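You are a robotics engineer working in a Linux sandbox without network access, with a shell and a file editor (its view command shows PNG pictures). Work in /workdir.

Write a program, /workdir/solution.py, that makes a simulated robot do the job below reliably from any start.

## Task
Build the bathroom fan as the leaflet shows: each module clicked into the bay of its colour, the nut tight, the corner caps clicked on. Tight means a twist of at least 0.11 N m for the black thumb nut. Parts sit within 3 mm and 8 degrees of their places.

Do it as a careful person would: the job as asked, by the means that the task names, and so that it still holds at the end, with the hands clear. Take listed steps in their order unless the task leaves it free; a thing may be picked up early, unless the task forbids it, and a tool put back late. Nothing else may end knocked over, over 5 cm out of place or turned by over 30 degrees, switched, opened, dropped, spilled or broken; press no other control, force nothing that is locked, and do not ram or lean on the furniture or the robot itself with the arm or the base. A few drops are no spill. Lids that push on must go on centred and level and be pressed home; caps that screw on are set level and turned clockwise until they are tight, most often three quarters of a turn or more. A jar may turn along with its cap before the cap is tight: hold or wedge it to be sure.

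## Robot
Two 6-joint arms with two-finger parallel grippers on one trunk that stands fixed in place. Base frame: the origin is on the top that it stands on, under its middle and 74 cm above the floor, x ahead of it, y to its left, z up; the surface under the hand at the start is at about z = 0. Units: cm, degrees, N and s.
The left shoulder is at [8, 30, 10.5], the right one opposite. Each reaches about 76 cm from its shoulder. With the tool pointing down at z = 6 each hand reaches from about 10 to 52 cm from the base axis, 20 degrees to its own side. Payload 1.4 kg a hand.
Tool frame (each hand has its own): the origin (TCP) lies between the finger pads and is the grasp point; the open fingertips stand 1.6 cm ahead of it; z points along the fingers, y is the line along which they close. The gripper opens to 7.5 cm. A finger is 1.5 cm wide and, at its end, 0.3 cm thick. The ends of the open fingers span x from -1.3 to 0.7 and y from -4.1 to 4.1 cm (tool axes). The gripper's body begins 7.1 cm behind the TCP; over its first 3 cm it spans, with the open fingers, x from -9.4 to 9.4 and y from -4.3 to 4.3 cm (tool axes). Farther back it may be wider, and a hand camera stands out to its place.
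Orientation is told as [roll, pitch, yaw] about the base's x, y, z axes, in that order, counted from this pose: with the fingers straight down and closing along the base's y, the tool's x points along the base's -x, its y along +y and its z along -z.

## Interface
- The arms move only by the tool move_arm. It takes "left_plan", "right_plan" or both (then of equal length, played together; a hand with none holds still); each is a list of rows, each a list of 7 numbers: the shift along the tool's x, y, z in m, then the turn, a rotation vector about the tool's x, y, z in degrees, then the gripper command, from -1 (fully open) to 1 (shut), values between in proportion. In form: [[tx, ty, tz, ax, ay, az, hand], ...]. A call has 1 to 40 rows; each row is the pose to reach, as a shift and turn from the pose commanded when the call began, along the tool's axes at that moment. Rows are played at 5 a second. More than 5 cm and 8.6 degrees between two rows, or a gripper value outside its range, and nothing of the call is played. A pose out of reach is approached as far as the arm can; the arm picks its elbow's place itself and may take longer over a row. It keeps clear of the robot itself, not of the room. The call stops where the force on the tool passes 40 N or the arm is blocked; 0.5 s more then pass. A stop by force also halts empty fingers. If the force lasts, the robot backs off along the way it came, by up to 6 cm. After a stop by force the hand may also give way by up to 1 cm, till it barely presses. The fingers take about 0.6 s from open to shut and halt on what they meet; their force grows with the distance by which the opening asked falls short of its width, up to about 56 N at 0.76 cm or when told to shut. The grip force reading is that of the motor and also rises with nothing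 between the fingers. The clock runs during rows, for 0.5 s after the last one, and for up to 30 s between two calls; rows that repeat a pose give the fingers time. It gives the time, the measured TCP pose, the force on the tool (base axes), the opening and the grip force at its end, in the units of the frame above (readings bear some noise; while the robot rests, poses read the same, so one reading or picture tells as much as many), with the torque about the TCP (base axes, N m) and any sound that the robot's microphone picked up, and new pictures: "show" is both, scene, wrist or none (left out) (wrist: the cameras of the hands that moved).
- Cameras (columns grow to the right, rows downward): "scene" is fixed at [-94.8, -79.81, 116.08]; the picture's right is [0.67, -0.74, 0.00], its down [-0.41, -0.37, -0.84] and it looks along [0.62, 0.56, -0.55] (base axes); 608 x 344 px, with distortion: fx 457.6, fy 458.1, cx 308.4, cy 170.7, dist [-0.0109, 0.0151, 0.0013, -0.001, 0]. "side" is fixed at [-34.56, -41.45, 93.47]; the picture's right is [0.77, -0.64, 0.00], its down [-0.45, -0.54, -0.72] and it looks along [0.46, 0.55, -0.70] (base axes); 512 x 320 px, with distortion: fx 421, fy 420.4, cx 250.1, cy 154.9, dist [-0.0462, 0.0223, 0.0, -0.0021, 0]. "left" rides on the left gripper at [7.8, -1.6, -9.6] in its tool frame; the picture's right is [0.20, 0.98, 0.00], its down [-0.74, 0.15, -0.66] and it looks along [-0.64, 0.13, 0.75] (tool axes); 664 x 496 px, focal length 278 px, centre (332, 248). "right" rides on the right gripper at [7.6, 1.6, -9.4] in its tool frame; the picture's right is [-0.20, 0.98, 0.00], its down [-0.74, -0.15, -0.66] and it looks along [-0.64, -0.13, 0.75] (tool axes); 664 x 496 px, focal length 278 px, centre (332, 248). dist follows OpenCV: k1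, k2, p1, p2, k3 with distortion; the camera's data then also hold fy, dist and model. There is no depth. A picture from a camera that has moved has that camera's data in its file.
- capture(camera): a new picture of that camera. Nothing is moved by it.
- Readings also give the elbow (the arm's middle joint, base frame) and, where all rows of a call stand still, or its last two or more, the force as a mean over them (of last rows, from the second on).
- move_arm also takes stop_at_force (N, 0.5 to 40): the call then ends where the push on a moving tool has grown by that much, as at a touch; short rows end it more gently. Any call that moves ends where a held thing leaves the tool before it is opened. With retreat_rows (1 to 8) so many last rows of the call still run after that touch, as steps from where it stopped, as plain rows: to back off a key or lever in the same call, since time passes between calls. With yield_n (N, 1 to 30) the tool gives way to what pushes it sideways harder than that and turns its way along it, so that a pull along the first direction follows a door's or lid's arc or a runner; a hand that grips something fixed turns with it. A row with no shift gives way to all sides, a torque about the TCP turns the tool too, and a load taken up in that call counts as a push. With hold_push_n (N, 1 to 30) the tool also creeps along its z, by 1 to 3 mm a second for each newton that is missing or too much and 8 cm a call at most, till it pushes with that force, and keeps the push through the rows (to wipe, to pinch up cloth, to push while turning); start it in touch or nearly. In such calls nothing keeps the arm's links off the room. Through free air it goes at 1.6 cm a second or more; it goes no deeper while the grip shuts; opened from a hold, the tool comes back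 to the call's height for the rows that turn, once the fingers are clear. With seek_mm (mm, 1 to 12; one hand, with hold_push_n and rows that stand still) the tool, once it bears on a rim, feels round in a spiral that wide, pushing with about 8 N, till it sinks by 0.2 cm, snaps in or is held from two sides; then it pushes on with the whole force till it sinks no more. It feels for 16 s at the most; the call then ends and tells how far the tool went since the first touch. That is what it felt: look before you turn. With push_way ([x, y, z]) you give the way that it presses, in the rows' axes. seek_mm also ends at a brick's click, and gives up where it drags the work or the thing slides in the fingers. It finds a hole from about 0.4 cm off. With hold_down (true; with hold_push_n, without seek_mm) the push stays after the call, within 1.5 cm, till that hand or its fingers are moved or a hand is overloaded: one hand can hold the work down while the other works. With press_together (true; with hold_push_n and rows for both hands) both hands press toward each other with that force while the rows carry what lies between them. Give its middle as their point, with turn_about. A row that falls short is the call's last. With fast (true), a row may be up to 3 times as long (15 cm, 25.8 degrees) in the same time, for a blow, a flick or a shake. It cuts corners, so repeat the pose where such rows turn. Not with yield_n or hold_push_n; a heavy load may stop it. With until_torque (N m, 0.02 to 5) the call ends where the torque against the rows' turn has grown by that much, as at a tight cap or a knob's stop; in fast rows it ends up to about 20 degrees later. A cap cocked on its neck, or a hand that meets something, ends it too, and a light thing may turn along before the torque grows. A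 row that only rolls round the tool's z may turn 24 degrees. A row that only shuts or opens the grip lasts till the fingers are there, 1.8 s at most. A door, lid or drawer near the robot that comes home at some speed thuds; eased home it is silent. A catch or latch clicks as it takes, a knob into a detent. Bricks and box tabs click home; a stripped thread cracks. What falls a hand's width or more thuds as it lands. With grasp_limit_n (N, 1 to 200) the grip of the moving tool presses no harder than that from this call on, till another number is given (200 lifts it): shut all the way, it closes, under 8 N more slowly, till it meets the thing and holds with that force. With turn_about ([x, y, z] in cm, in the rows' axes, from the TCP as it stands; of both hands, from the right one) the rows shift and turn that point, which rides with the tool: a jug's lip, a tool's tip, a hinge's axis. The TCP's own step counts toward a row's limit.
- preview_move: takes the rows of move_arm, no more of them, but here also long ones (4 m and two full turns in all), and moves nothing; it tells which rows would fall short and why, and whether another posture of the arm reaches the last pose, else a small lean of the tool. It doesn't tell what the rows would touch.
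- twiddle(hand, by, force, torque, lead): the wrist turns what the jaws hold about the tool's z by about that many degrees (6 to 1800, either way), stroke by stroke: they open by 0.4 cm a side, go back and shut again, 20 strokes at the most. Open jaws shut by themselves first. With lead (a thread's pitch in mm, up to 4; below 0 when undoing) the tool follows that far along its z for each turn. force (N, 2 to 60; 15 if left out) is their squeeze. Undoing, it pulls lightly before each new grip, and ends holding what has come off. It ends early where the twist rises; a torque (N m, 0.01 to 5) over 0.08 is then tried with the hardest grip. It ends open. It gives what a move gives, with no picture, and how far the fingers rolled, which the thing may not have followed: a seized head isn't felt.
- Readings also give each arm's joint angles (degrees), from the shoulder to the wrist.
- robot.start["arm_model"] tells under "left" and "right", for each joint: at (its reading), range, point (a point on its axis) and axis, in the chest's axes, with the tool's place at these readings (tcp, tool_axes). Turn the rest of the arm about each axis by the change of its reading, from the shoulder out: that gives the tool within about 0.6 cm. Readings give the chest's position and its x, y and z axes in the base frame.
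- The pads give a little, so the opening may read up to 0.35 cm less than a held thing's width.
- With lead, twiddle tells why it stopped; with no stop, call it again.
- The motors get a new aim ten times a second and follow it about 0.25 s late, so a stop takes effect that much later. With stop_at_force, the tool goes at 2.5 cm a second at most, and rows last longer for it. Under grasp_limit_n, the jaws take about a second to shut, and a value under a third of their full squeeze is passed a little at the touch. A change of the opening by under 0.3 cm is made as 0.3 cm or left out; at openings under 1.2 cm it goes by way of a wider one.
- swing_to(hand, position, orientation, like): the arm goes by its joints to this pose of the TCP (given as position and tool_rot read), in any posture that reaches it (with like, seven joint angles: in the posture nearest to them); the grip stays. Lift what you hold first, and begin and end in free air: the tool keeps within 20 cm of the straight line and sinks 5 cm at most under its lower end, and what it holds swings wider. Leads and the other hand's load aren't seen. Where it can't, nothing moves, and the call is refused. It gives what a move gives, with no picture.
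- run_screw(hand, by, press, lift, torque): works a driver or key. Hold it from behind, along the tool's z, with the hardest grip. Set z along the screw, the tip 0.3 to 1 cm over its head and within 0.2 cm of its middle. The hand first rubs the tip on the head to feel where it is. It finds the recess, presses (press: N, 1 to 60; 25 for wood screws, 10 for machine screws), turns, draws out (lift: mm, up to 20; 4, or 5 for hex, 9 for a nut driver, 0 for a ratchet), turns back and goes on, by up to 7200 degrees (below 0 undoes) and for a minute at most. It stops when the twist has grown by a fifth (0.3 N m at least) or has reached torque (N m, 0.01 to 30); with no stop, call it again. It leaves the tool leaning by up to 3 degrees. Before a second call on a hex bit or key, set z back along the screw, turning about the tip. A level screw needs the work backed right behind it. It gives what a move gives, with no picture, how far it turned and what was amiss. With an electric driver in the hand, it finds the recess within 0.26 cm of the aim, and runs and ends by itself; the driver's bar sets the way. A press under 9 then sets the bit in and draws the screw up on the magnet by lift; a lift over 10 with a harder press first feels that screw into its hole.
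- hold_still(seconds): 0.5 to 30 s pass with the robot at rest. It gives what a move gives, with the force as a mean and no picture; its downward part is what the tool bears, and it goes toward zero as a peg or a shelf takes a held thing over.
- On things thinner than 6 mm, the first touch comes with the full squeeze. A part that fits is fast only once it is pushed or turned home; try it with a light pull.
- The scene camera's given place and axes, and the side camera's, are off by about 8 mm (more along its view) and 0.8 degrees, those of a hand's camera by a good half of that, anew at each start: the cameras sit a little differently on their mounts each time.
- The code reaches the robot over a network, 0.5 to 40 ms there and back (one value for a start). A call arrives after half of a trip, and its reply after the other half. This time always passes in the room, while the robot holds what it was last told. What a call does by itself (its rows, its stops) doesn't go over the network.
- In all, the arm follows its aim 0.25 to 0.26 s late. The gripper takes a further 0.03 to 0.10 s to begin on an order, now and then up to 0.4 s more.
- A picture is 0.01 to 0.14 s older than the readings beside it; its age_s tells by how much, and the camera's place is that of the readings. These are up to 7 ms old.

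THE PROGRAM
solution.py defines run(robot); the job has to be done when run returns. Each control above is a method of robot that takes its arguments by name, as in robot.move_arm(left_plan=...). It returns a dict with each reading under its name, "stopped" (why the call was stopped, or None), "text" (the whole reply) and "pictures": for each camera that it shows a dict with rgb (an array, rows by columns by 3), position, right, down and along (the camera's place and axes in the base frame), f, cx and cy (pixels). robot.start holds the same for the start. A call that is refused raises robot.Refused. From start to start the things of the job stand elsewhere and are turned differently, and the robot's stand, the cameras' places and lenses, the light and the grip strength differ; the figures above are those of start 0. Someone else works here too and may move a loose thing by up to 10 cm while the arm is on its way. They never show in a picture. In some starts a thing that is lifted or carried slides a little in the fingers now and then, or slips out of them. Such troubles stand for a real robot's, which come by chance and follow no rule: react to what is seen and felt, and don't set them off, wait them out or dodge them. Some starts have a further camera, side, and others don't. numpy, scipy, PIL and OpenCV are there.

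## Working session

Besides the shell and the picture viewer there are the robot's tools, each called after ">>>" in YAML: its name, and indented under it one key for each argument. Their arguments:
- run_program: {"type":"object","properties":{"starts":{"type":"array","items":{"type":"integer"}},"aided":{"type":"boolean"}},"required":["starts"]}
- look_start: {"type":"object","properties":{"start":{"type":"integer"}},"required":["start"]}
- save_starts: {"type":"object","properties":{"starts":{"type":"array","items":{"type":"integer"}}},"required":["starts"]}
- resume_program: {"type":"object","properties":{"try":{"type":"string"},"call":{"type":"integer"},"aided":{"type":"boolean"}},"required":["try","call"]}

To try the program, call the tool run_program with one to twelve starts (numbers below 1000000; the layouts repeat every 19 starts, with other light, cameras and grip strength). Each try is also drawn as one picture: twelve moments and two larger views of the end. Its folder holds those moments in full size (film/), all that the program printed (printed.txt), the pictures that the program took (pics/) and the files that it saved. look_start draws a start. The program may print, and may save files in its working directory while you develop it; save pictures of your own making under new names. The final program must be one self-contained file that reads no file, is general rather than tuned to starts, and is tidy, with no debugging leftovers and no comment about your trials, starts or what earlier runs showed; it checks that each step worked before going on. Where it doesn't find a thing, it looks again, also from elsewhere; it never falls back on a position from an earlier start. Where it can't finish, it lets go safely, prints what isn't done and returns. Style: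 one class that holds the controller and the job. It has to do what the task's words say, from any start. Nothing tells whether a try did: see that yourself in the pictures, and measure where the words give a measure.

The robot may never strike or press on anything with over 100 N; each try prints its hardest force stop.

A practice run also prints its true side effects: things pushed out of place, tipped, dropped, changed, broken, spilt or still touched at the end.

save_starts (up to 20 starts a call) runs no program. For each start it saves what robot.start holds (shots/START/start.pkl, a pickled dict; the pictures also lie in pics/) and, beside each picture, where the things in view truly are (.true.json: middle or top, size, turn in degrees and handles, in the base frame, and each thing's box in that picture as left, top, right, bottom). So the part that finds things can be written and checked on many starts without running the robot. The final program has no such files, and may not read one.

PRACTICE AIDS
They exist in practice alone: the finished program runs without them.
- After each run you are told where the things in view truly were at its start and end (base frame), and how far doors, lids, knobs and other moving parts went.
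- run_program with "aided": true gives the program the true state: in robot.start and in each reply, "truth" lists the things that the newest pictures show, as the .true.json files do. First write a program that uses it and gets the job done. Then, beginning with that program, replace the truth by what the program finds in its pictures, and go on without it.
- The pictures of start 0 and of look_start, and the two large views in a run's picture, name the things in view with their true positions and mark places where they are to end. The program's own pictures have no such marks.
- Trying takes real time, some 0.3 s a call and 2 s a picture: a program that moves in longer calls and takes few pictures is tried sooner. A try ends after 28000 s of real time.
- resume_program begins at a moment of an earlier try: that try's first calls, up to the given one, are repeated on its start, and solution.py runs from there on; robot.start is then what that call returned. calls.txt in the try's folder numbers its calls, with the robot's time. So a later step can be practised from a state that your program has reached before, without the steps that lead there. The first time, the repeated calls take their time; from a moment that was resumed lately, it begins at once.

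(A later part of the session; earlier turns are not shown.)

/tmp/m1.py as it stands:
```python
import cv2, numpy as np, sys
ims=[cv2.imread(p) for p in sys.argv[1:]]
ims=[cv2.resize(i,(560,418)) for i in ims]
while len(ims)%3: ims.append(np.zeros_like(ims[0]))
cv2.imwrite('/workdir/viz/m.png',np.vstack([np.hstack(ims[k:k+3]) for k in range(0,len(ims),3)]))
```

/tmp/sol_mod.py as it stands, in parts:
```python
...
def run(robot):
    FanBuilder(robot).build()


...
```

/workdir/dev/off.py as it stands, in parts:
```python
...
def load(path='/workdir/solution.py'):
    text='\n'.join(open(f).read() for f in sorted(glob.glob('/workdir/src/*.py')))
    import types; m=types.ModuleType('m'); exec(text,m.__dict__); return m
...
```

View /workdir/viz/m.png

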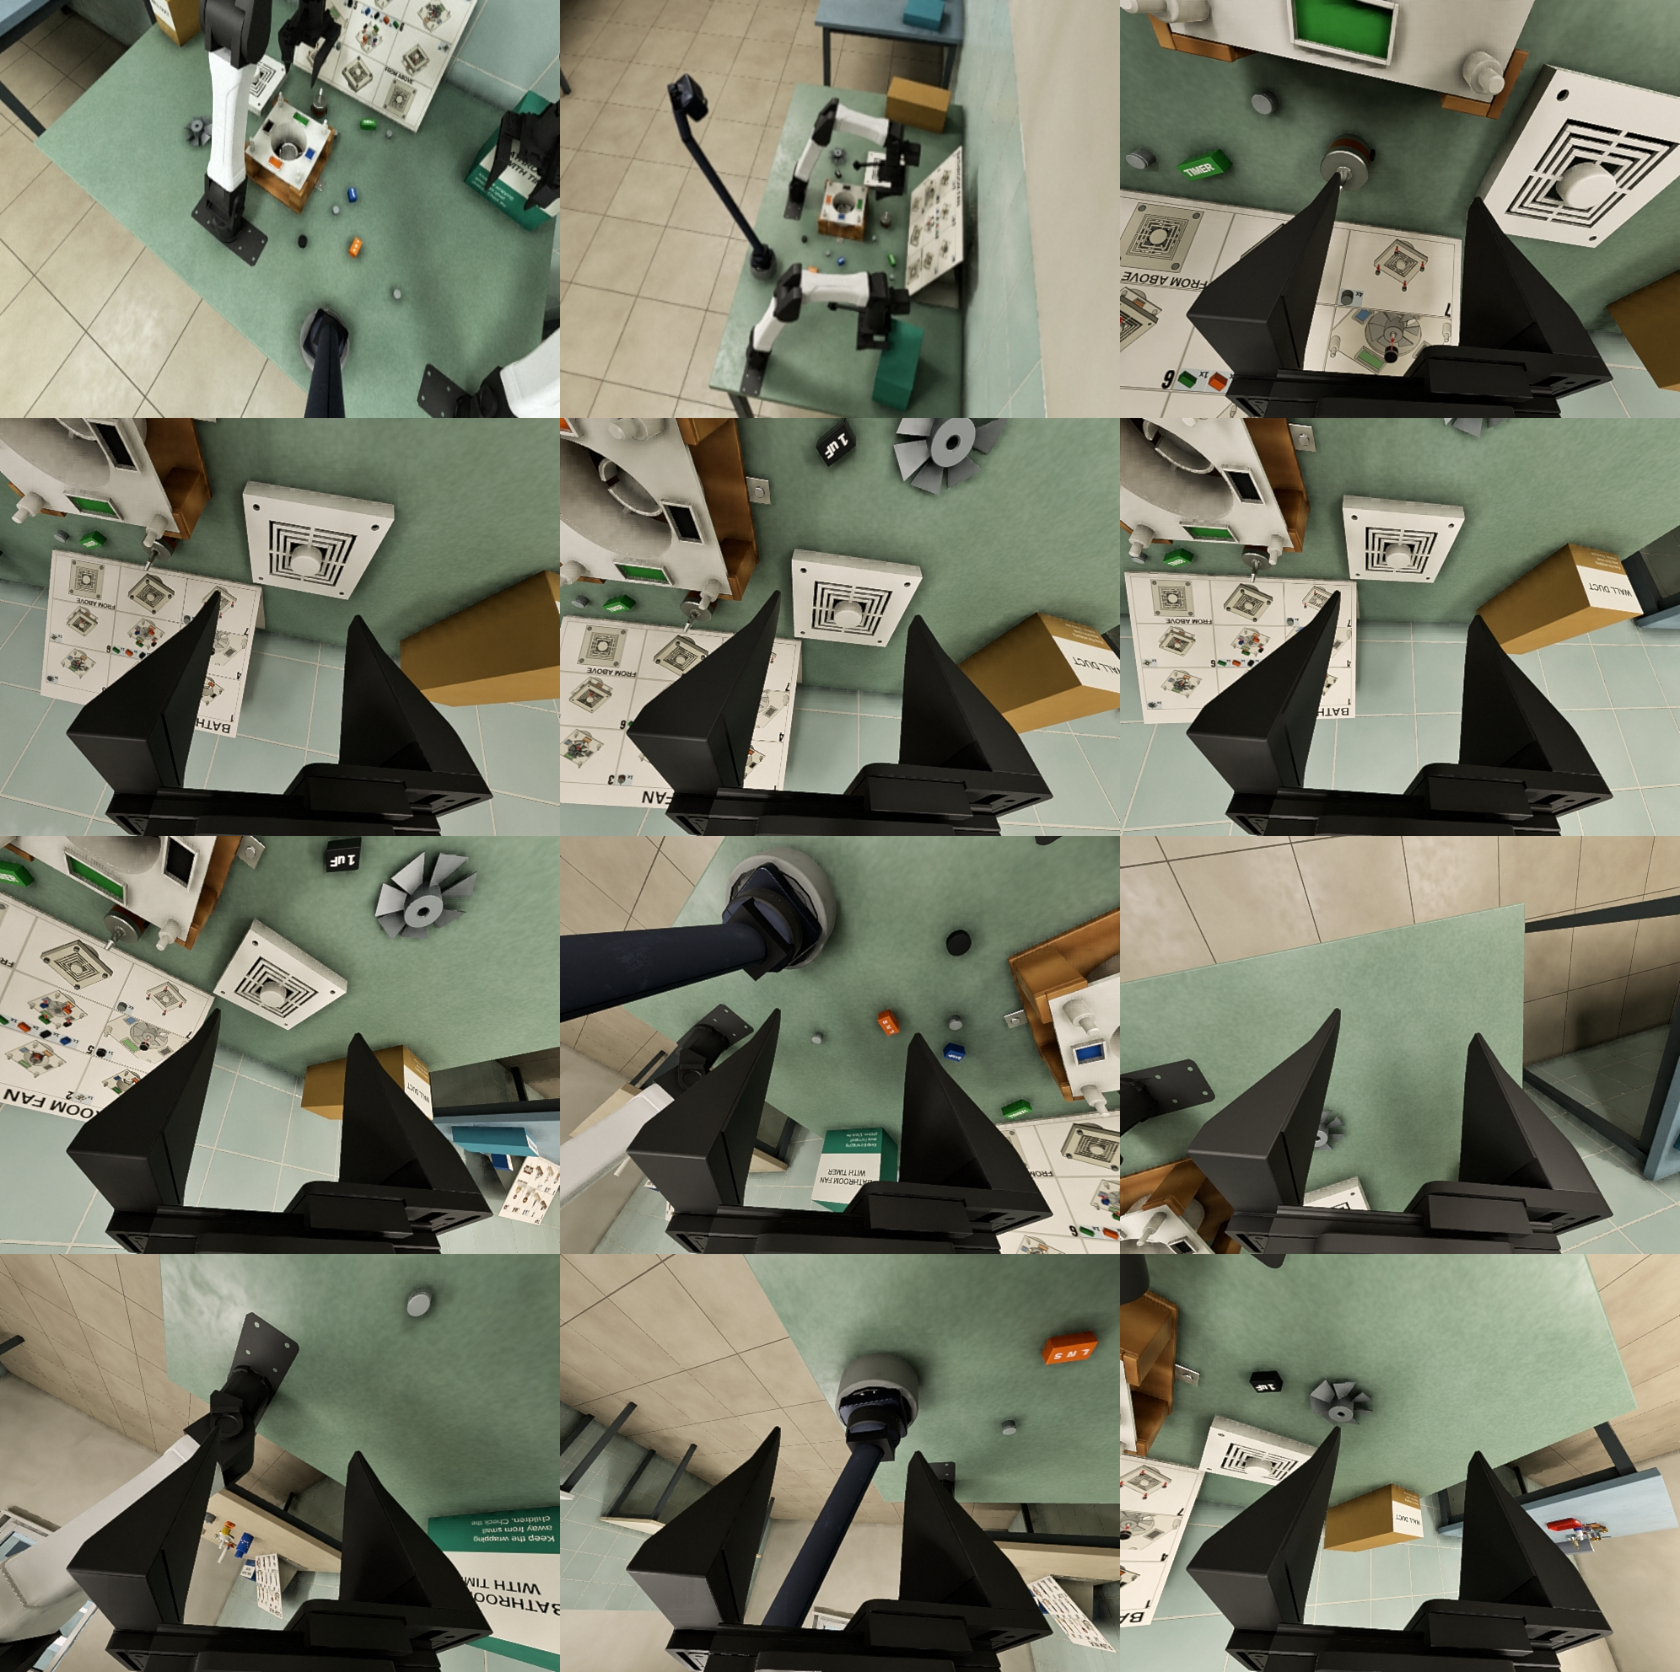

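```bash
cd /workdir; P=runs/059_start415/pics; python3 /tmp/m1.py $P/040_left.png $P/046_left.png $P/054_left.png $P/061_left.png $P/064_left.png $P/071_right.png $P/074_right.png $P/076_right.png $P/080_right.png $P/083_right.png $P/087_right.png $P/089_right.png $P/093_right.png $P/097_left.png $P/101_left.png; cp viz/m.png viz/m415b.png; for s in 412 413 414 416 417 418; do echo == $s; cat runs/059_start$s/printed.txt; ls runs/059_start$s/film | tail -4; ls runs/059_start$s/pics | grep png | tail -4; done; python3 -c "
import cv2; print(cv2.imread('runs/059_start412/film.png').shape)"
```

```text
== 412
Setback: the cap part has moved
Setback: the cap part isn't where it was
The fan is built.
08_717s.png
09_845s.png
10_1044s.png
11_1161s.png
666_left.png
668_left.png
669_left.png
670_left.png
== 413
The fan is built.
08_663s.png
09_818s.png
10_960s.png
11_1094s.png
637_left.png
638_left.png
639_left.png
640_left.png
== 414
Setback: the orange part doesn't go in
Setback: the cap part isn't where it was
The fan is built.
08_925s.png
09_1145s.png
10_1410s.png
11_1689s.png
840_left.png
841_left.png
842_left.png
843_left.png
== 416
Setback: the cap part isn't where it was
The fan is built.
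08_770s.png
09_903s.png
10_1115s.png
11_1282s.png
716_left.png
717_left.png
718_left.png
719_left.png
== 417
The fan is built.
08_678s.png
09_840s.png
10_983s.png
11_1110s.png
637_left.png
639_left.png
640_left.png
641_left.png
== 418
The fan is built.
08_731s.png
09_858s.png
10_1058s.png
11_1185s.png
663_left.png
664_left.png
665_left.png
666_left.png
(1000, 1280, 3)
```

View /workdir/viz/m415b.png

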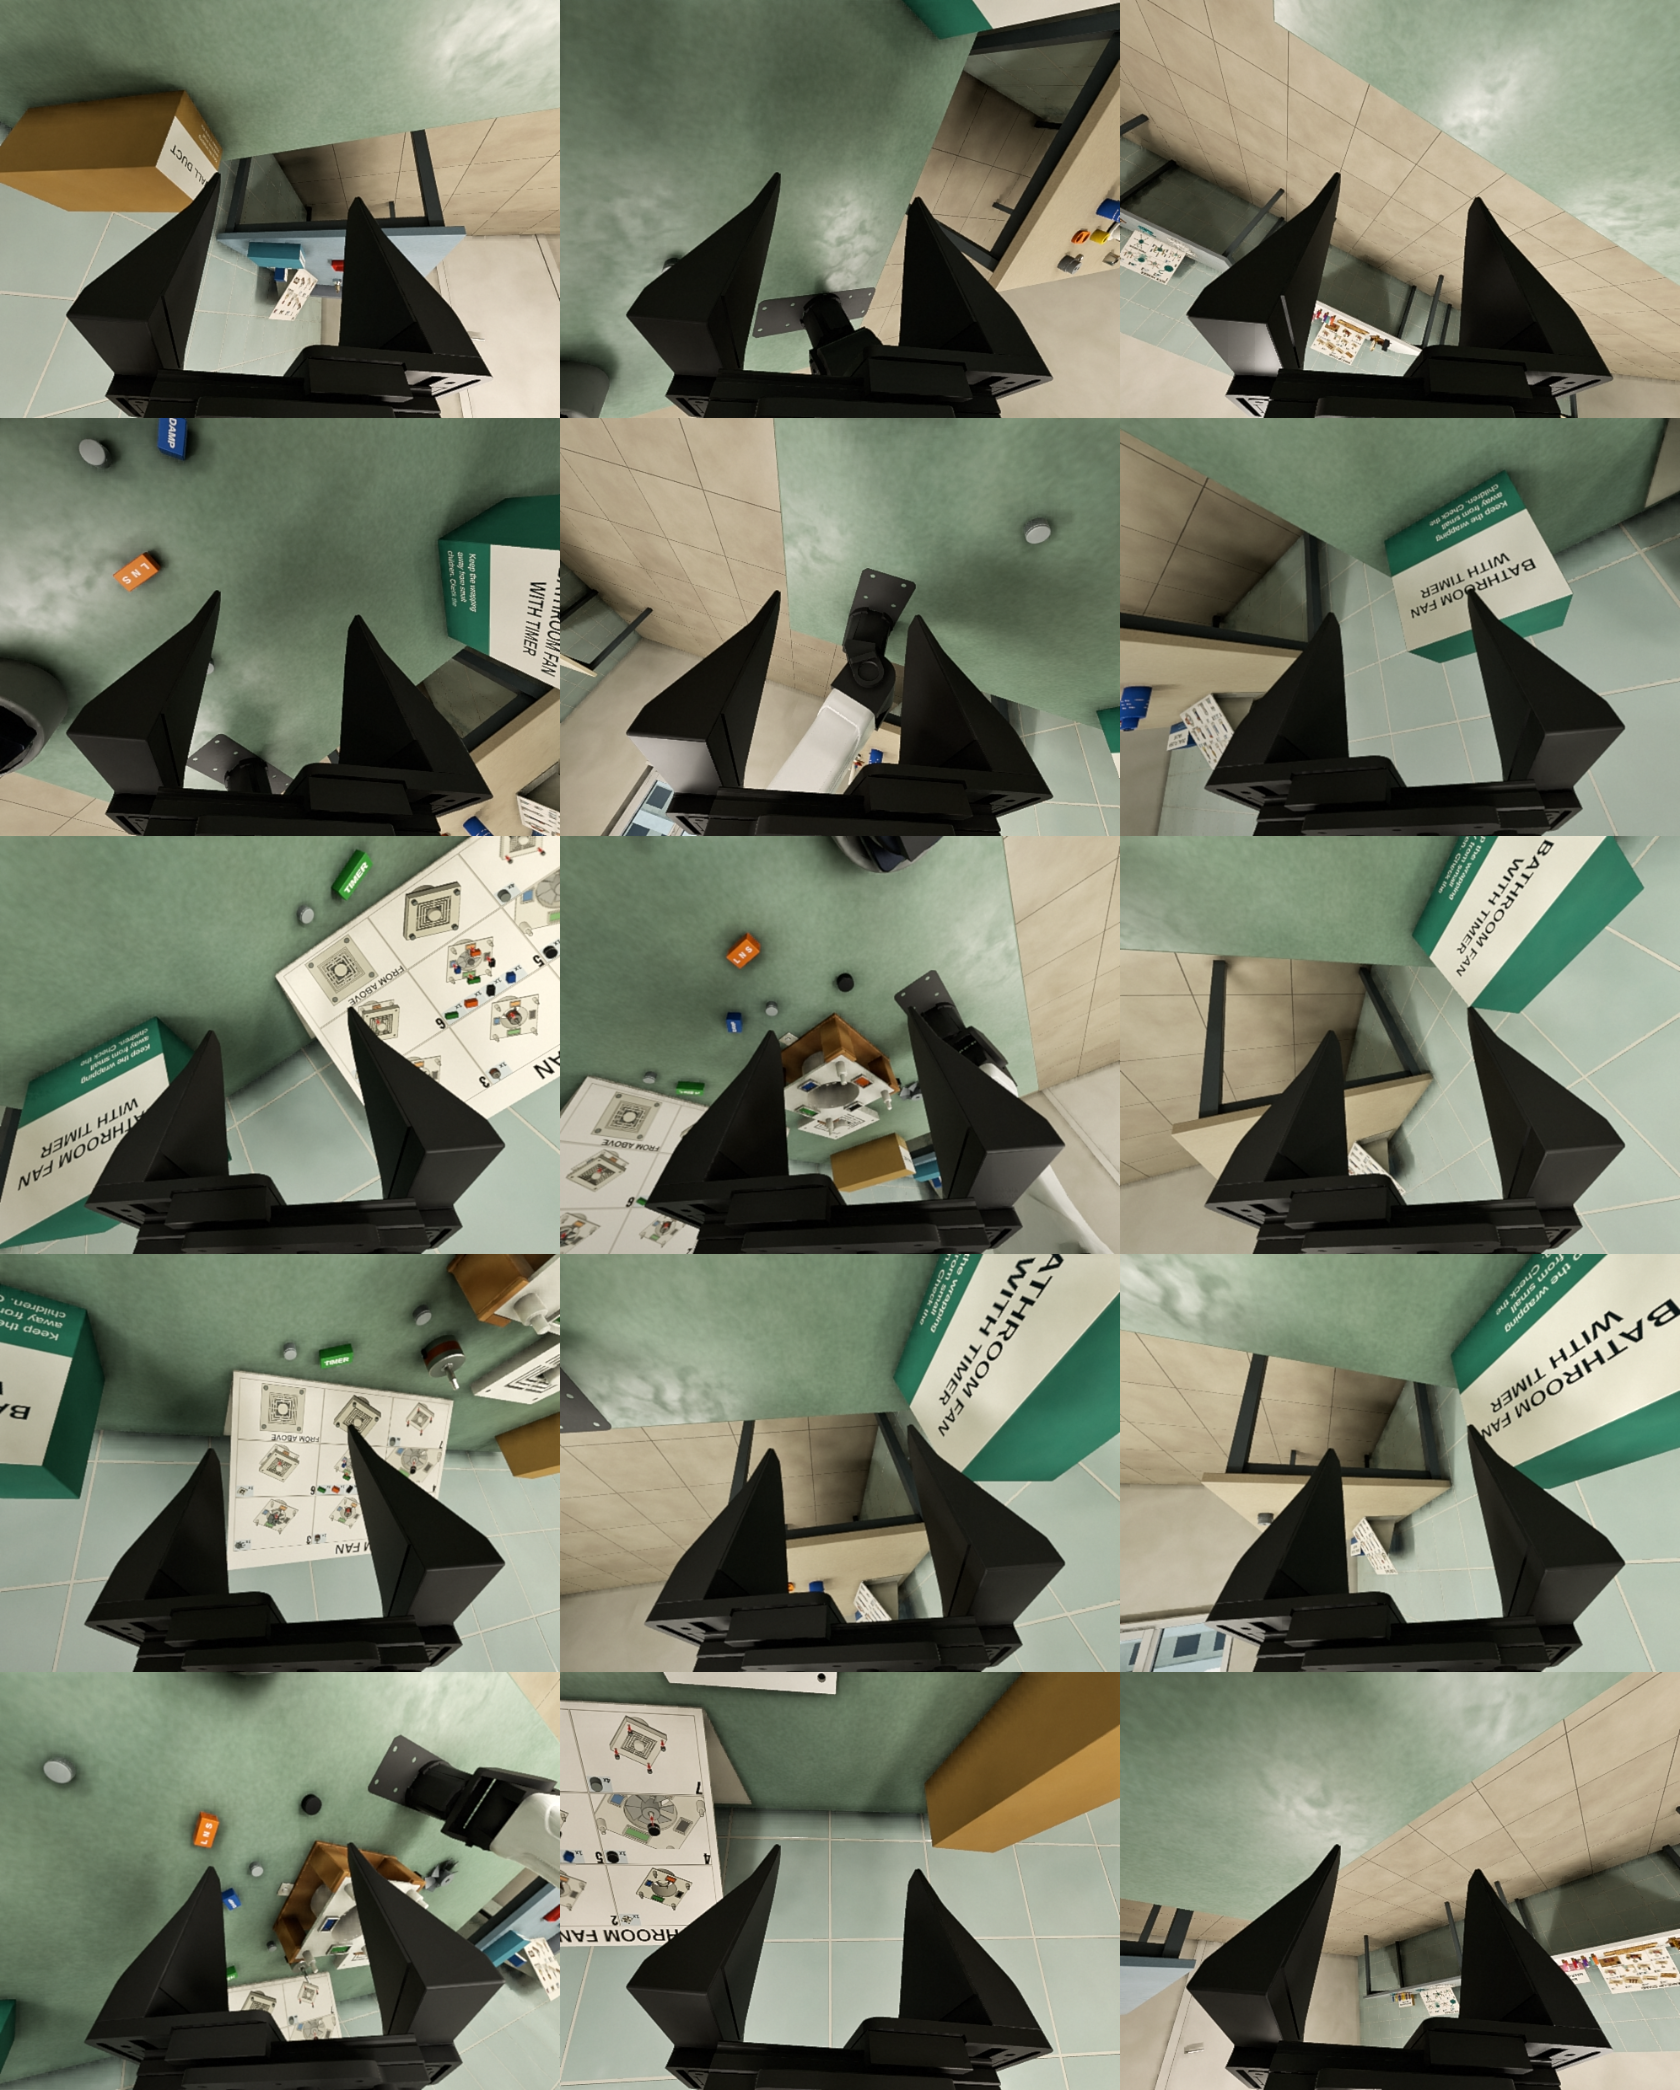

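```bash
cd /workdir; python3 - <<'E'
import cv2, numpy as np
rows=[]
for s in (412,413,414,416,417,418):
    im=cv2.imread(f'runs/059_start{s}/film.png')
    b=im[540:1000].copy()
    cv2.putText(b,str(s),(8,40),0,1.2,(0,0,255),3)
    rows.append(b)
cv2.imwrite('viz/end_a.png',np.vstack(rows[:3])); cv2.imwrite('viz/end_b.png',np.vstack(rows[3:]))
E
python3 /tmp/m1.py runs/059_start412/pics/670_left.png runs/059_start413/pics/640_left.png runs/059_start414/pics/843_left.png runs/059_start416/pics/719_left.png runs/059_start417/pics/641_left.png runs/059_start418/pics/666_left.png
```

```text
(no output)
```

View /workdir/viz/end_a.png

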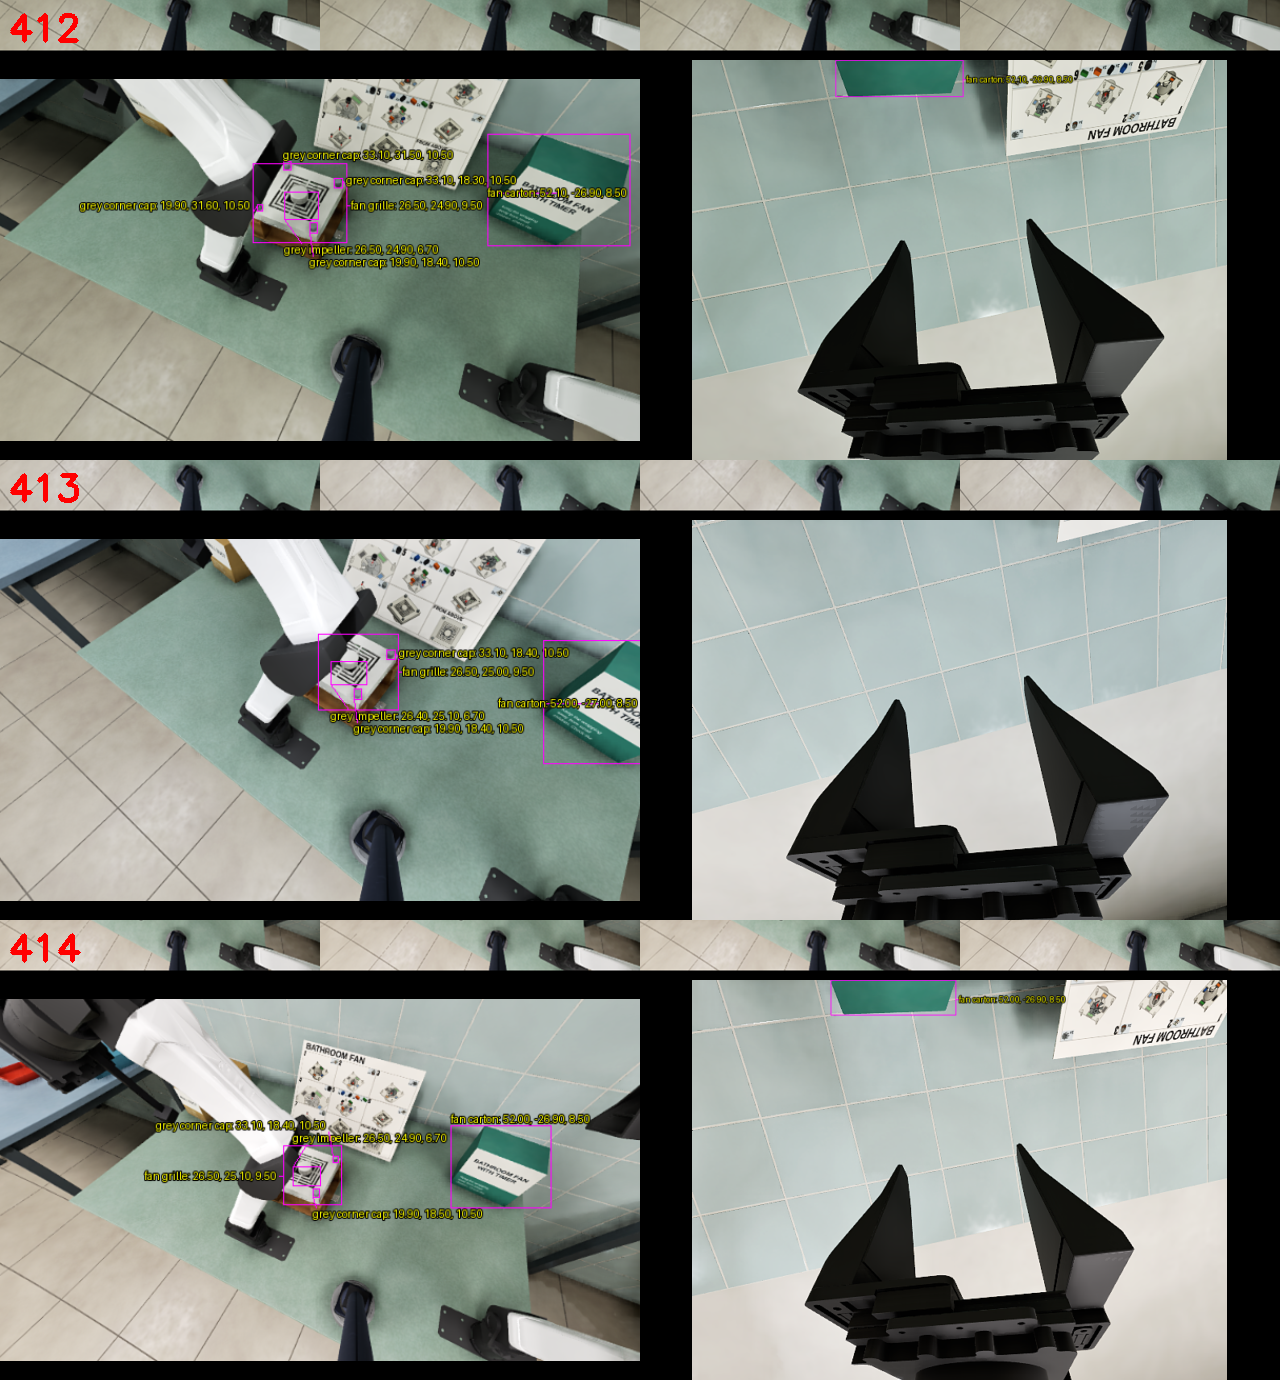

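View /workdir/viz/end_b.png

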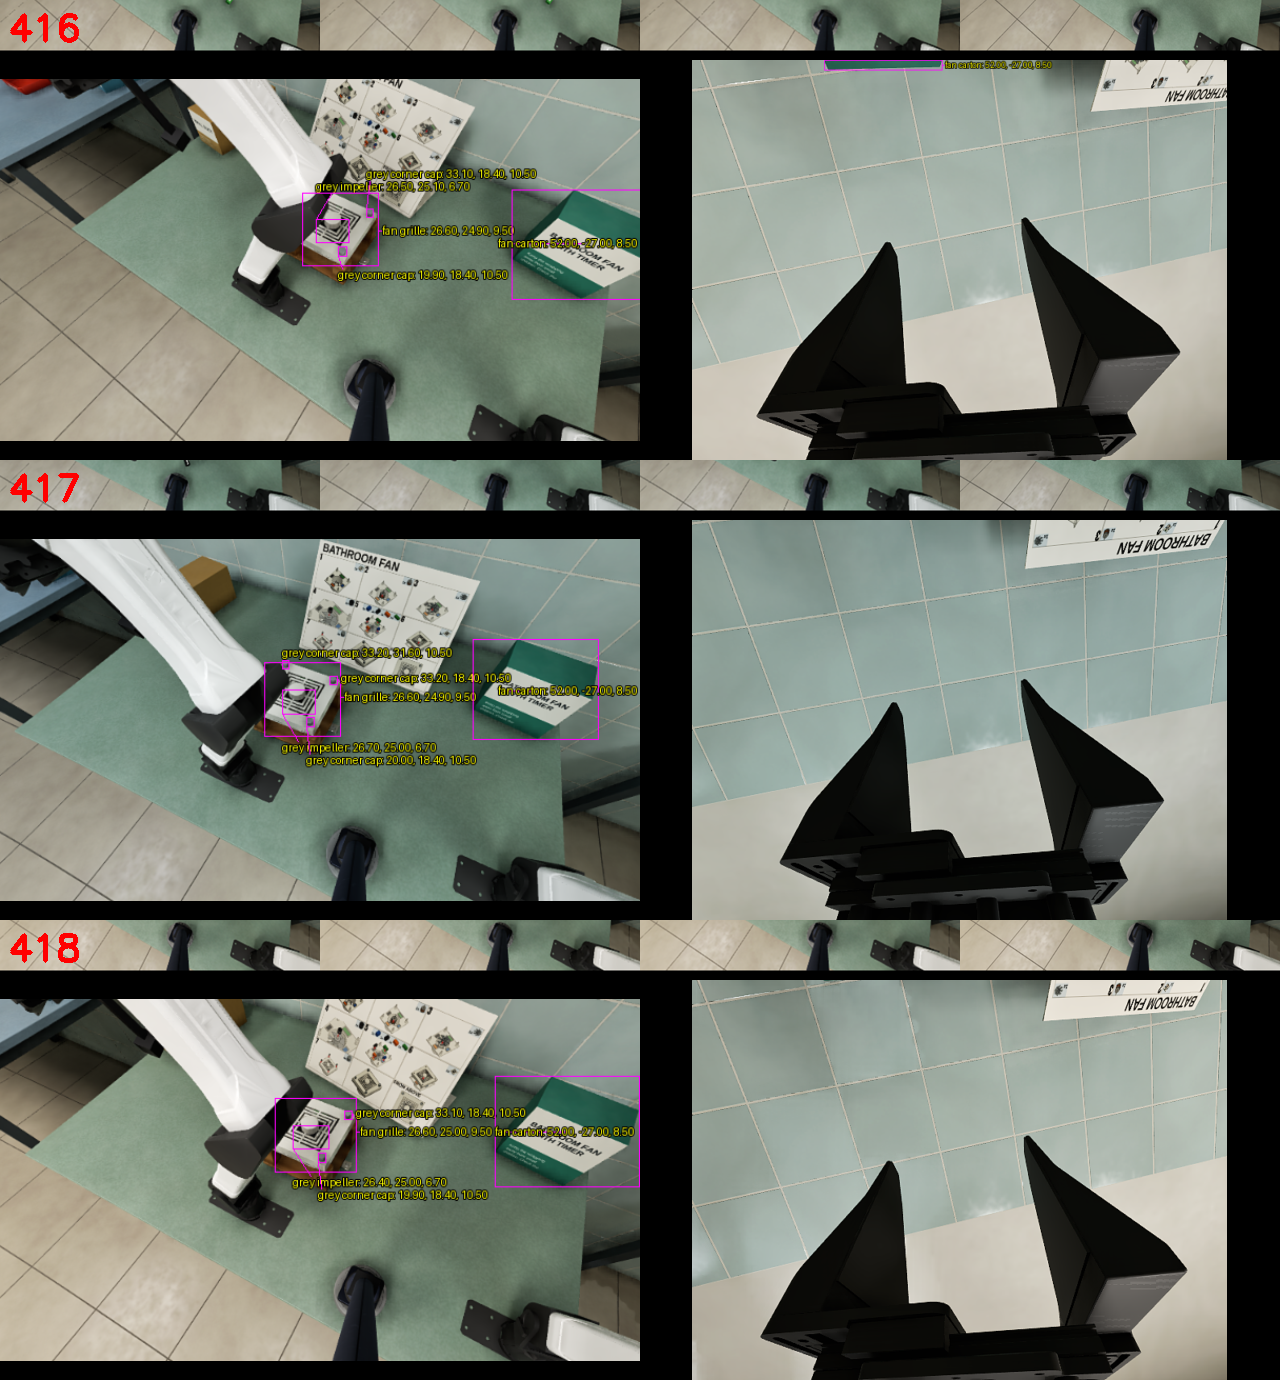

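```bash
cd /workdir; cp viz/m.png viz/lastcap.png; python3 - <<'E'
import cv2, numpy as np, glob, json
out=[]
for s in (412,413,414,416,417,418):
    fs=sorted(glob.glob(f'runs/059_start{s}/pics/*_left.png')+glob.glob(f'runs/059_start{s}/pics/*_right.png'))
    best=None
    for f in fs:
        j=json.load(open(f[:-4]+'.json'))
        j=j.get('camera',j) if isinstance(j.get('camera',None),dict) else j
        p=np.array(j['position']); r=np.array(j['right']); d=np.array(j['down']); a=np.array(j['along'])
        q=np.array([26.5,25,8])-p
        z=q@a
        if z<8 or np.linalg.norm(q)>36: continue
        u,v=332+278*(q@r)/z,248+278*(q@d)/z
        if not(120<u<540 and 50<v<330): continue
        im=cv2.imread(f); h=cv2.cvtColor(im,cv2.COLOR_BGR2HSV)
        R=int(278*9/z); m=np.zeros(h.shape[:2],np.uint8); cv2.circle(m,(int(u),int(v)),R,1,-1)
        blue=((h[...,0]>100)&(h[...,0]<125)&(h[...,1]>150)&(h[...,2]>50)&(m>0)).sum()
        green=((h[...,0]>50)&(h[...,0]<72)&(h[...,1]>150)&(h[...,2]>50)&(m>0)).sum()
        if blue>60 and green>60: best=f
    print(s,best); out.append(best)
import subprocess; subprocess.run(['python3','/tmp/m1.py',*[o for o in out if o]])
E
```

```text
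412 runs/059_start412/pics/553_left.png
413 runs/059_start413/pics/531_left.png
414 runs/059_start414/pics/705_left.png
416 runs/059_start416/pics/593_left.png
417 runs/059_start417/pics/537_left.png
418 runs/059_start418/pics/559_left.png
```

View /workdir/viz/lastcap.png

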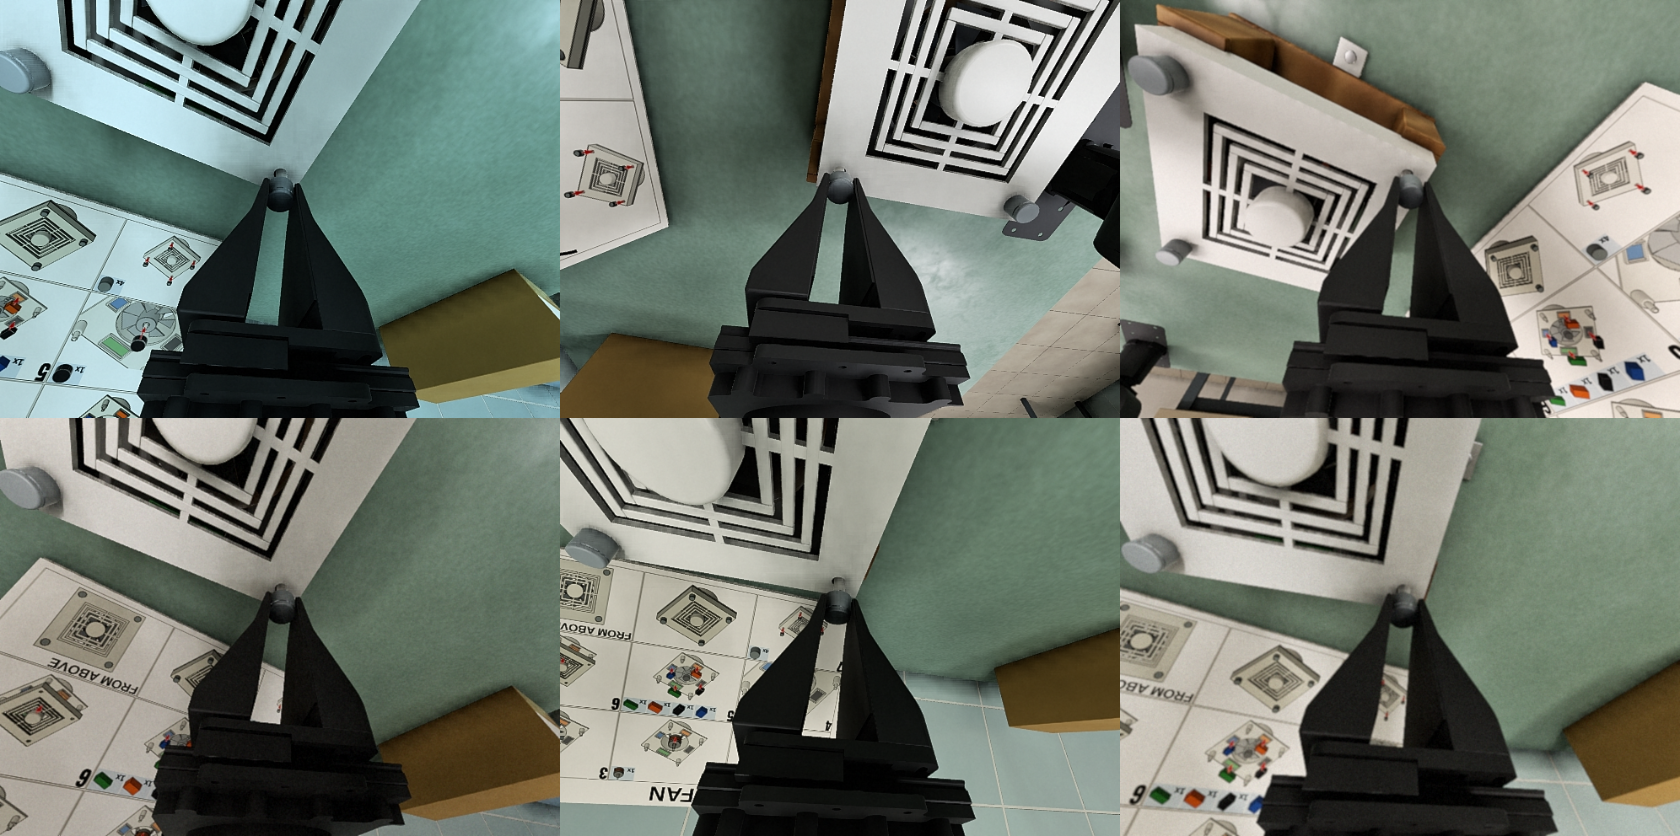

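View /workdir/viz/m.png

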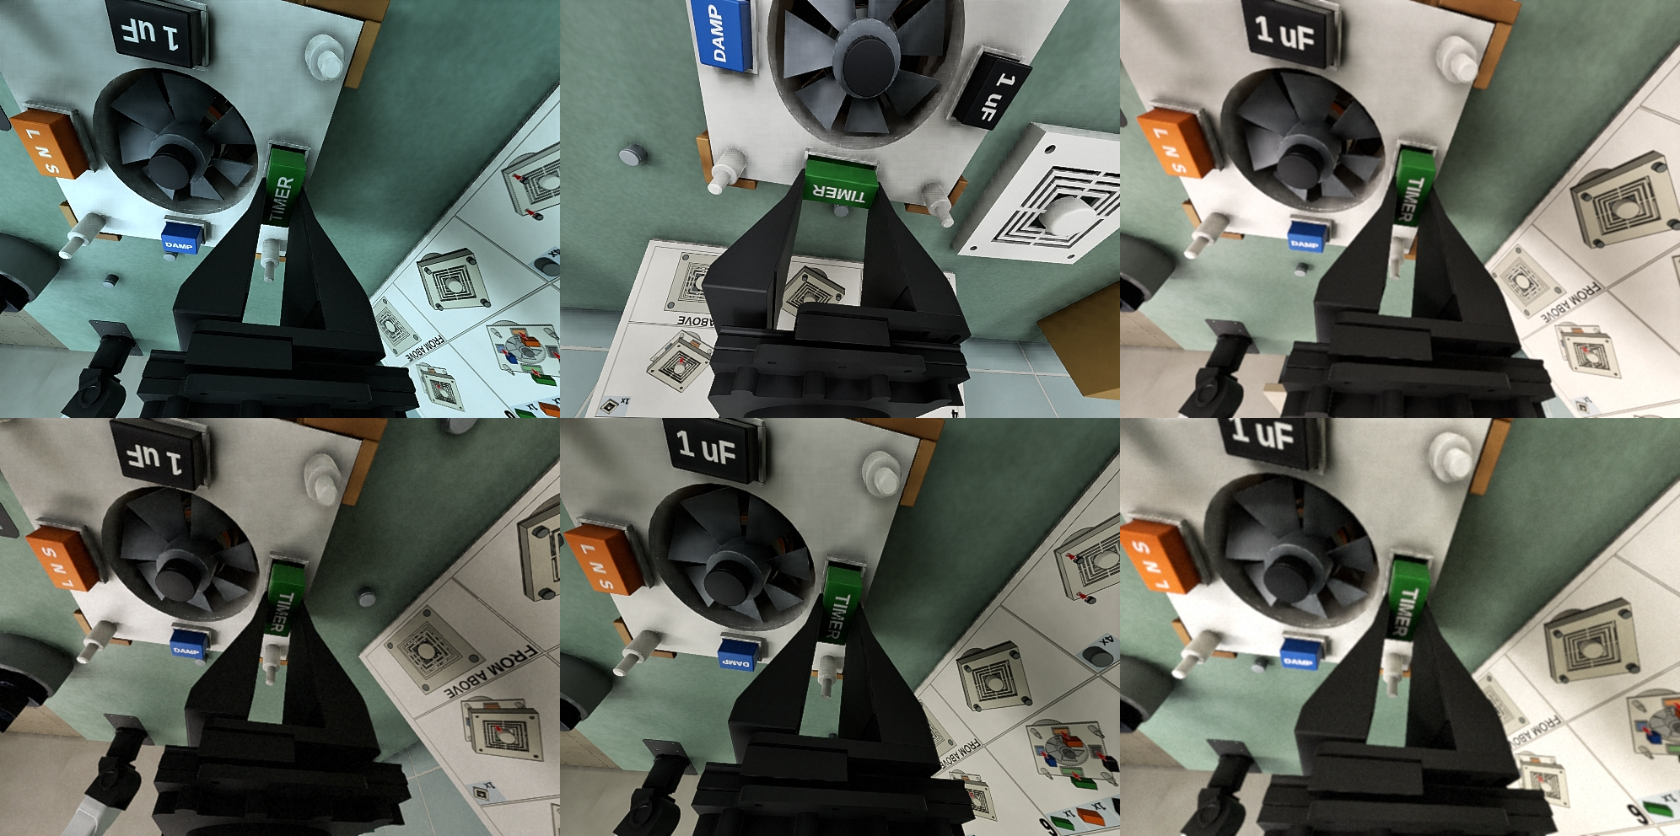

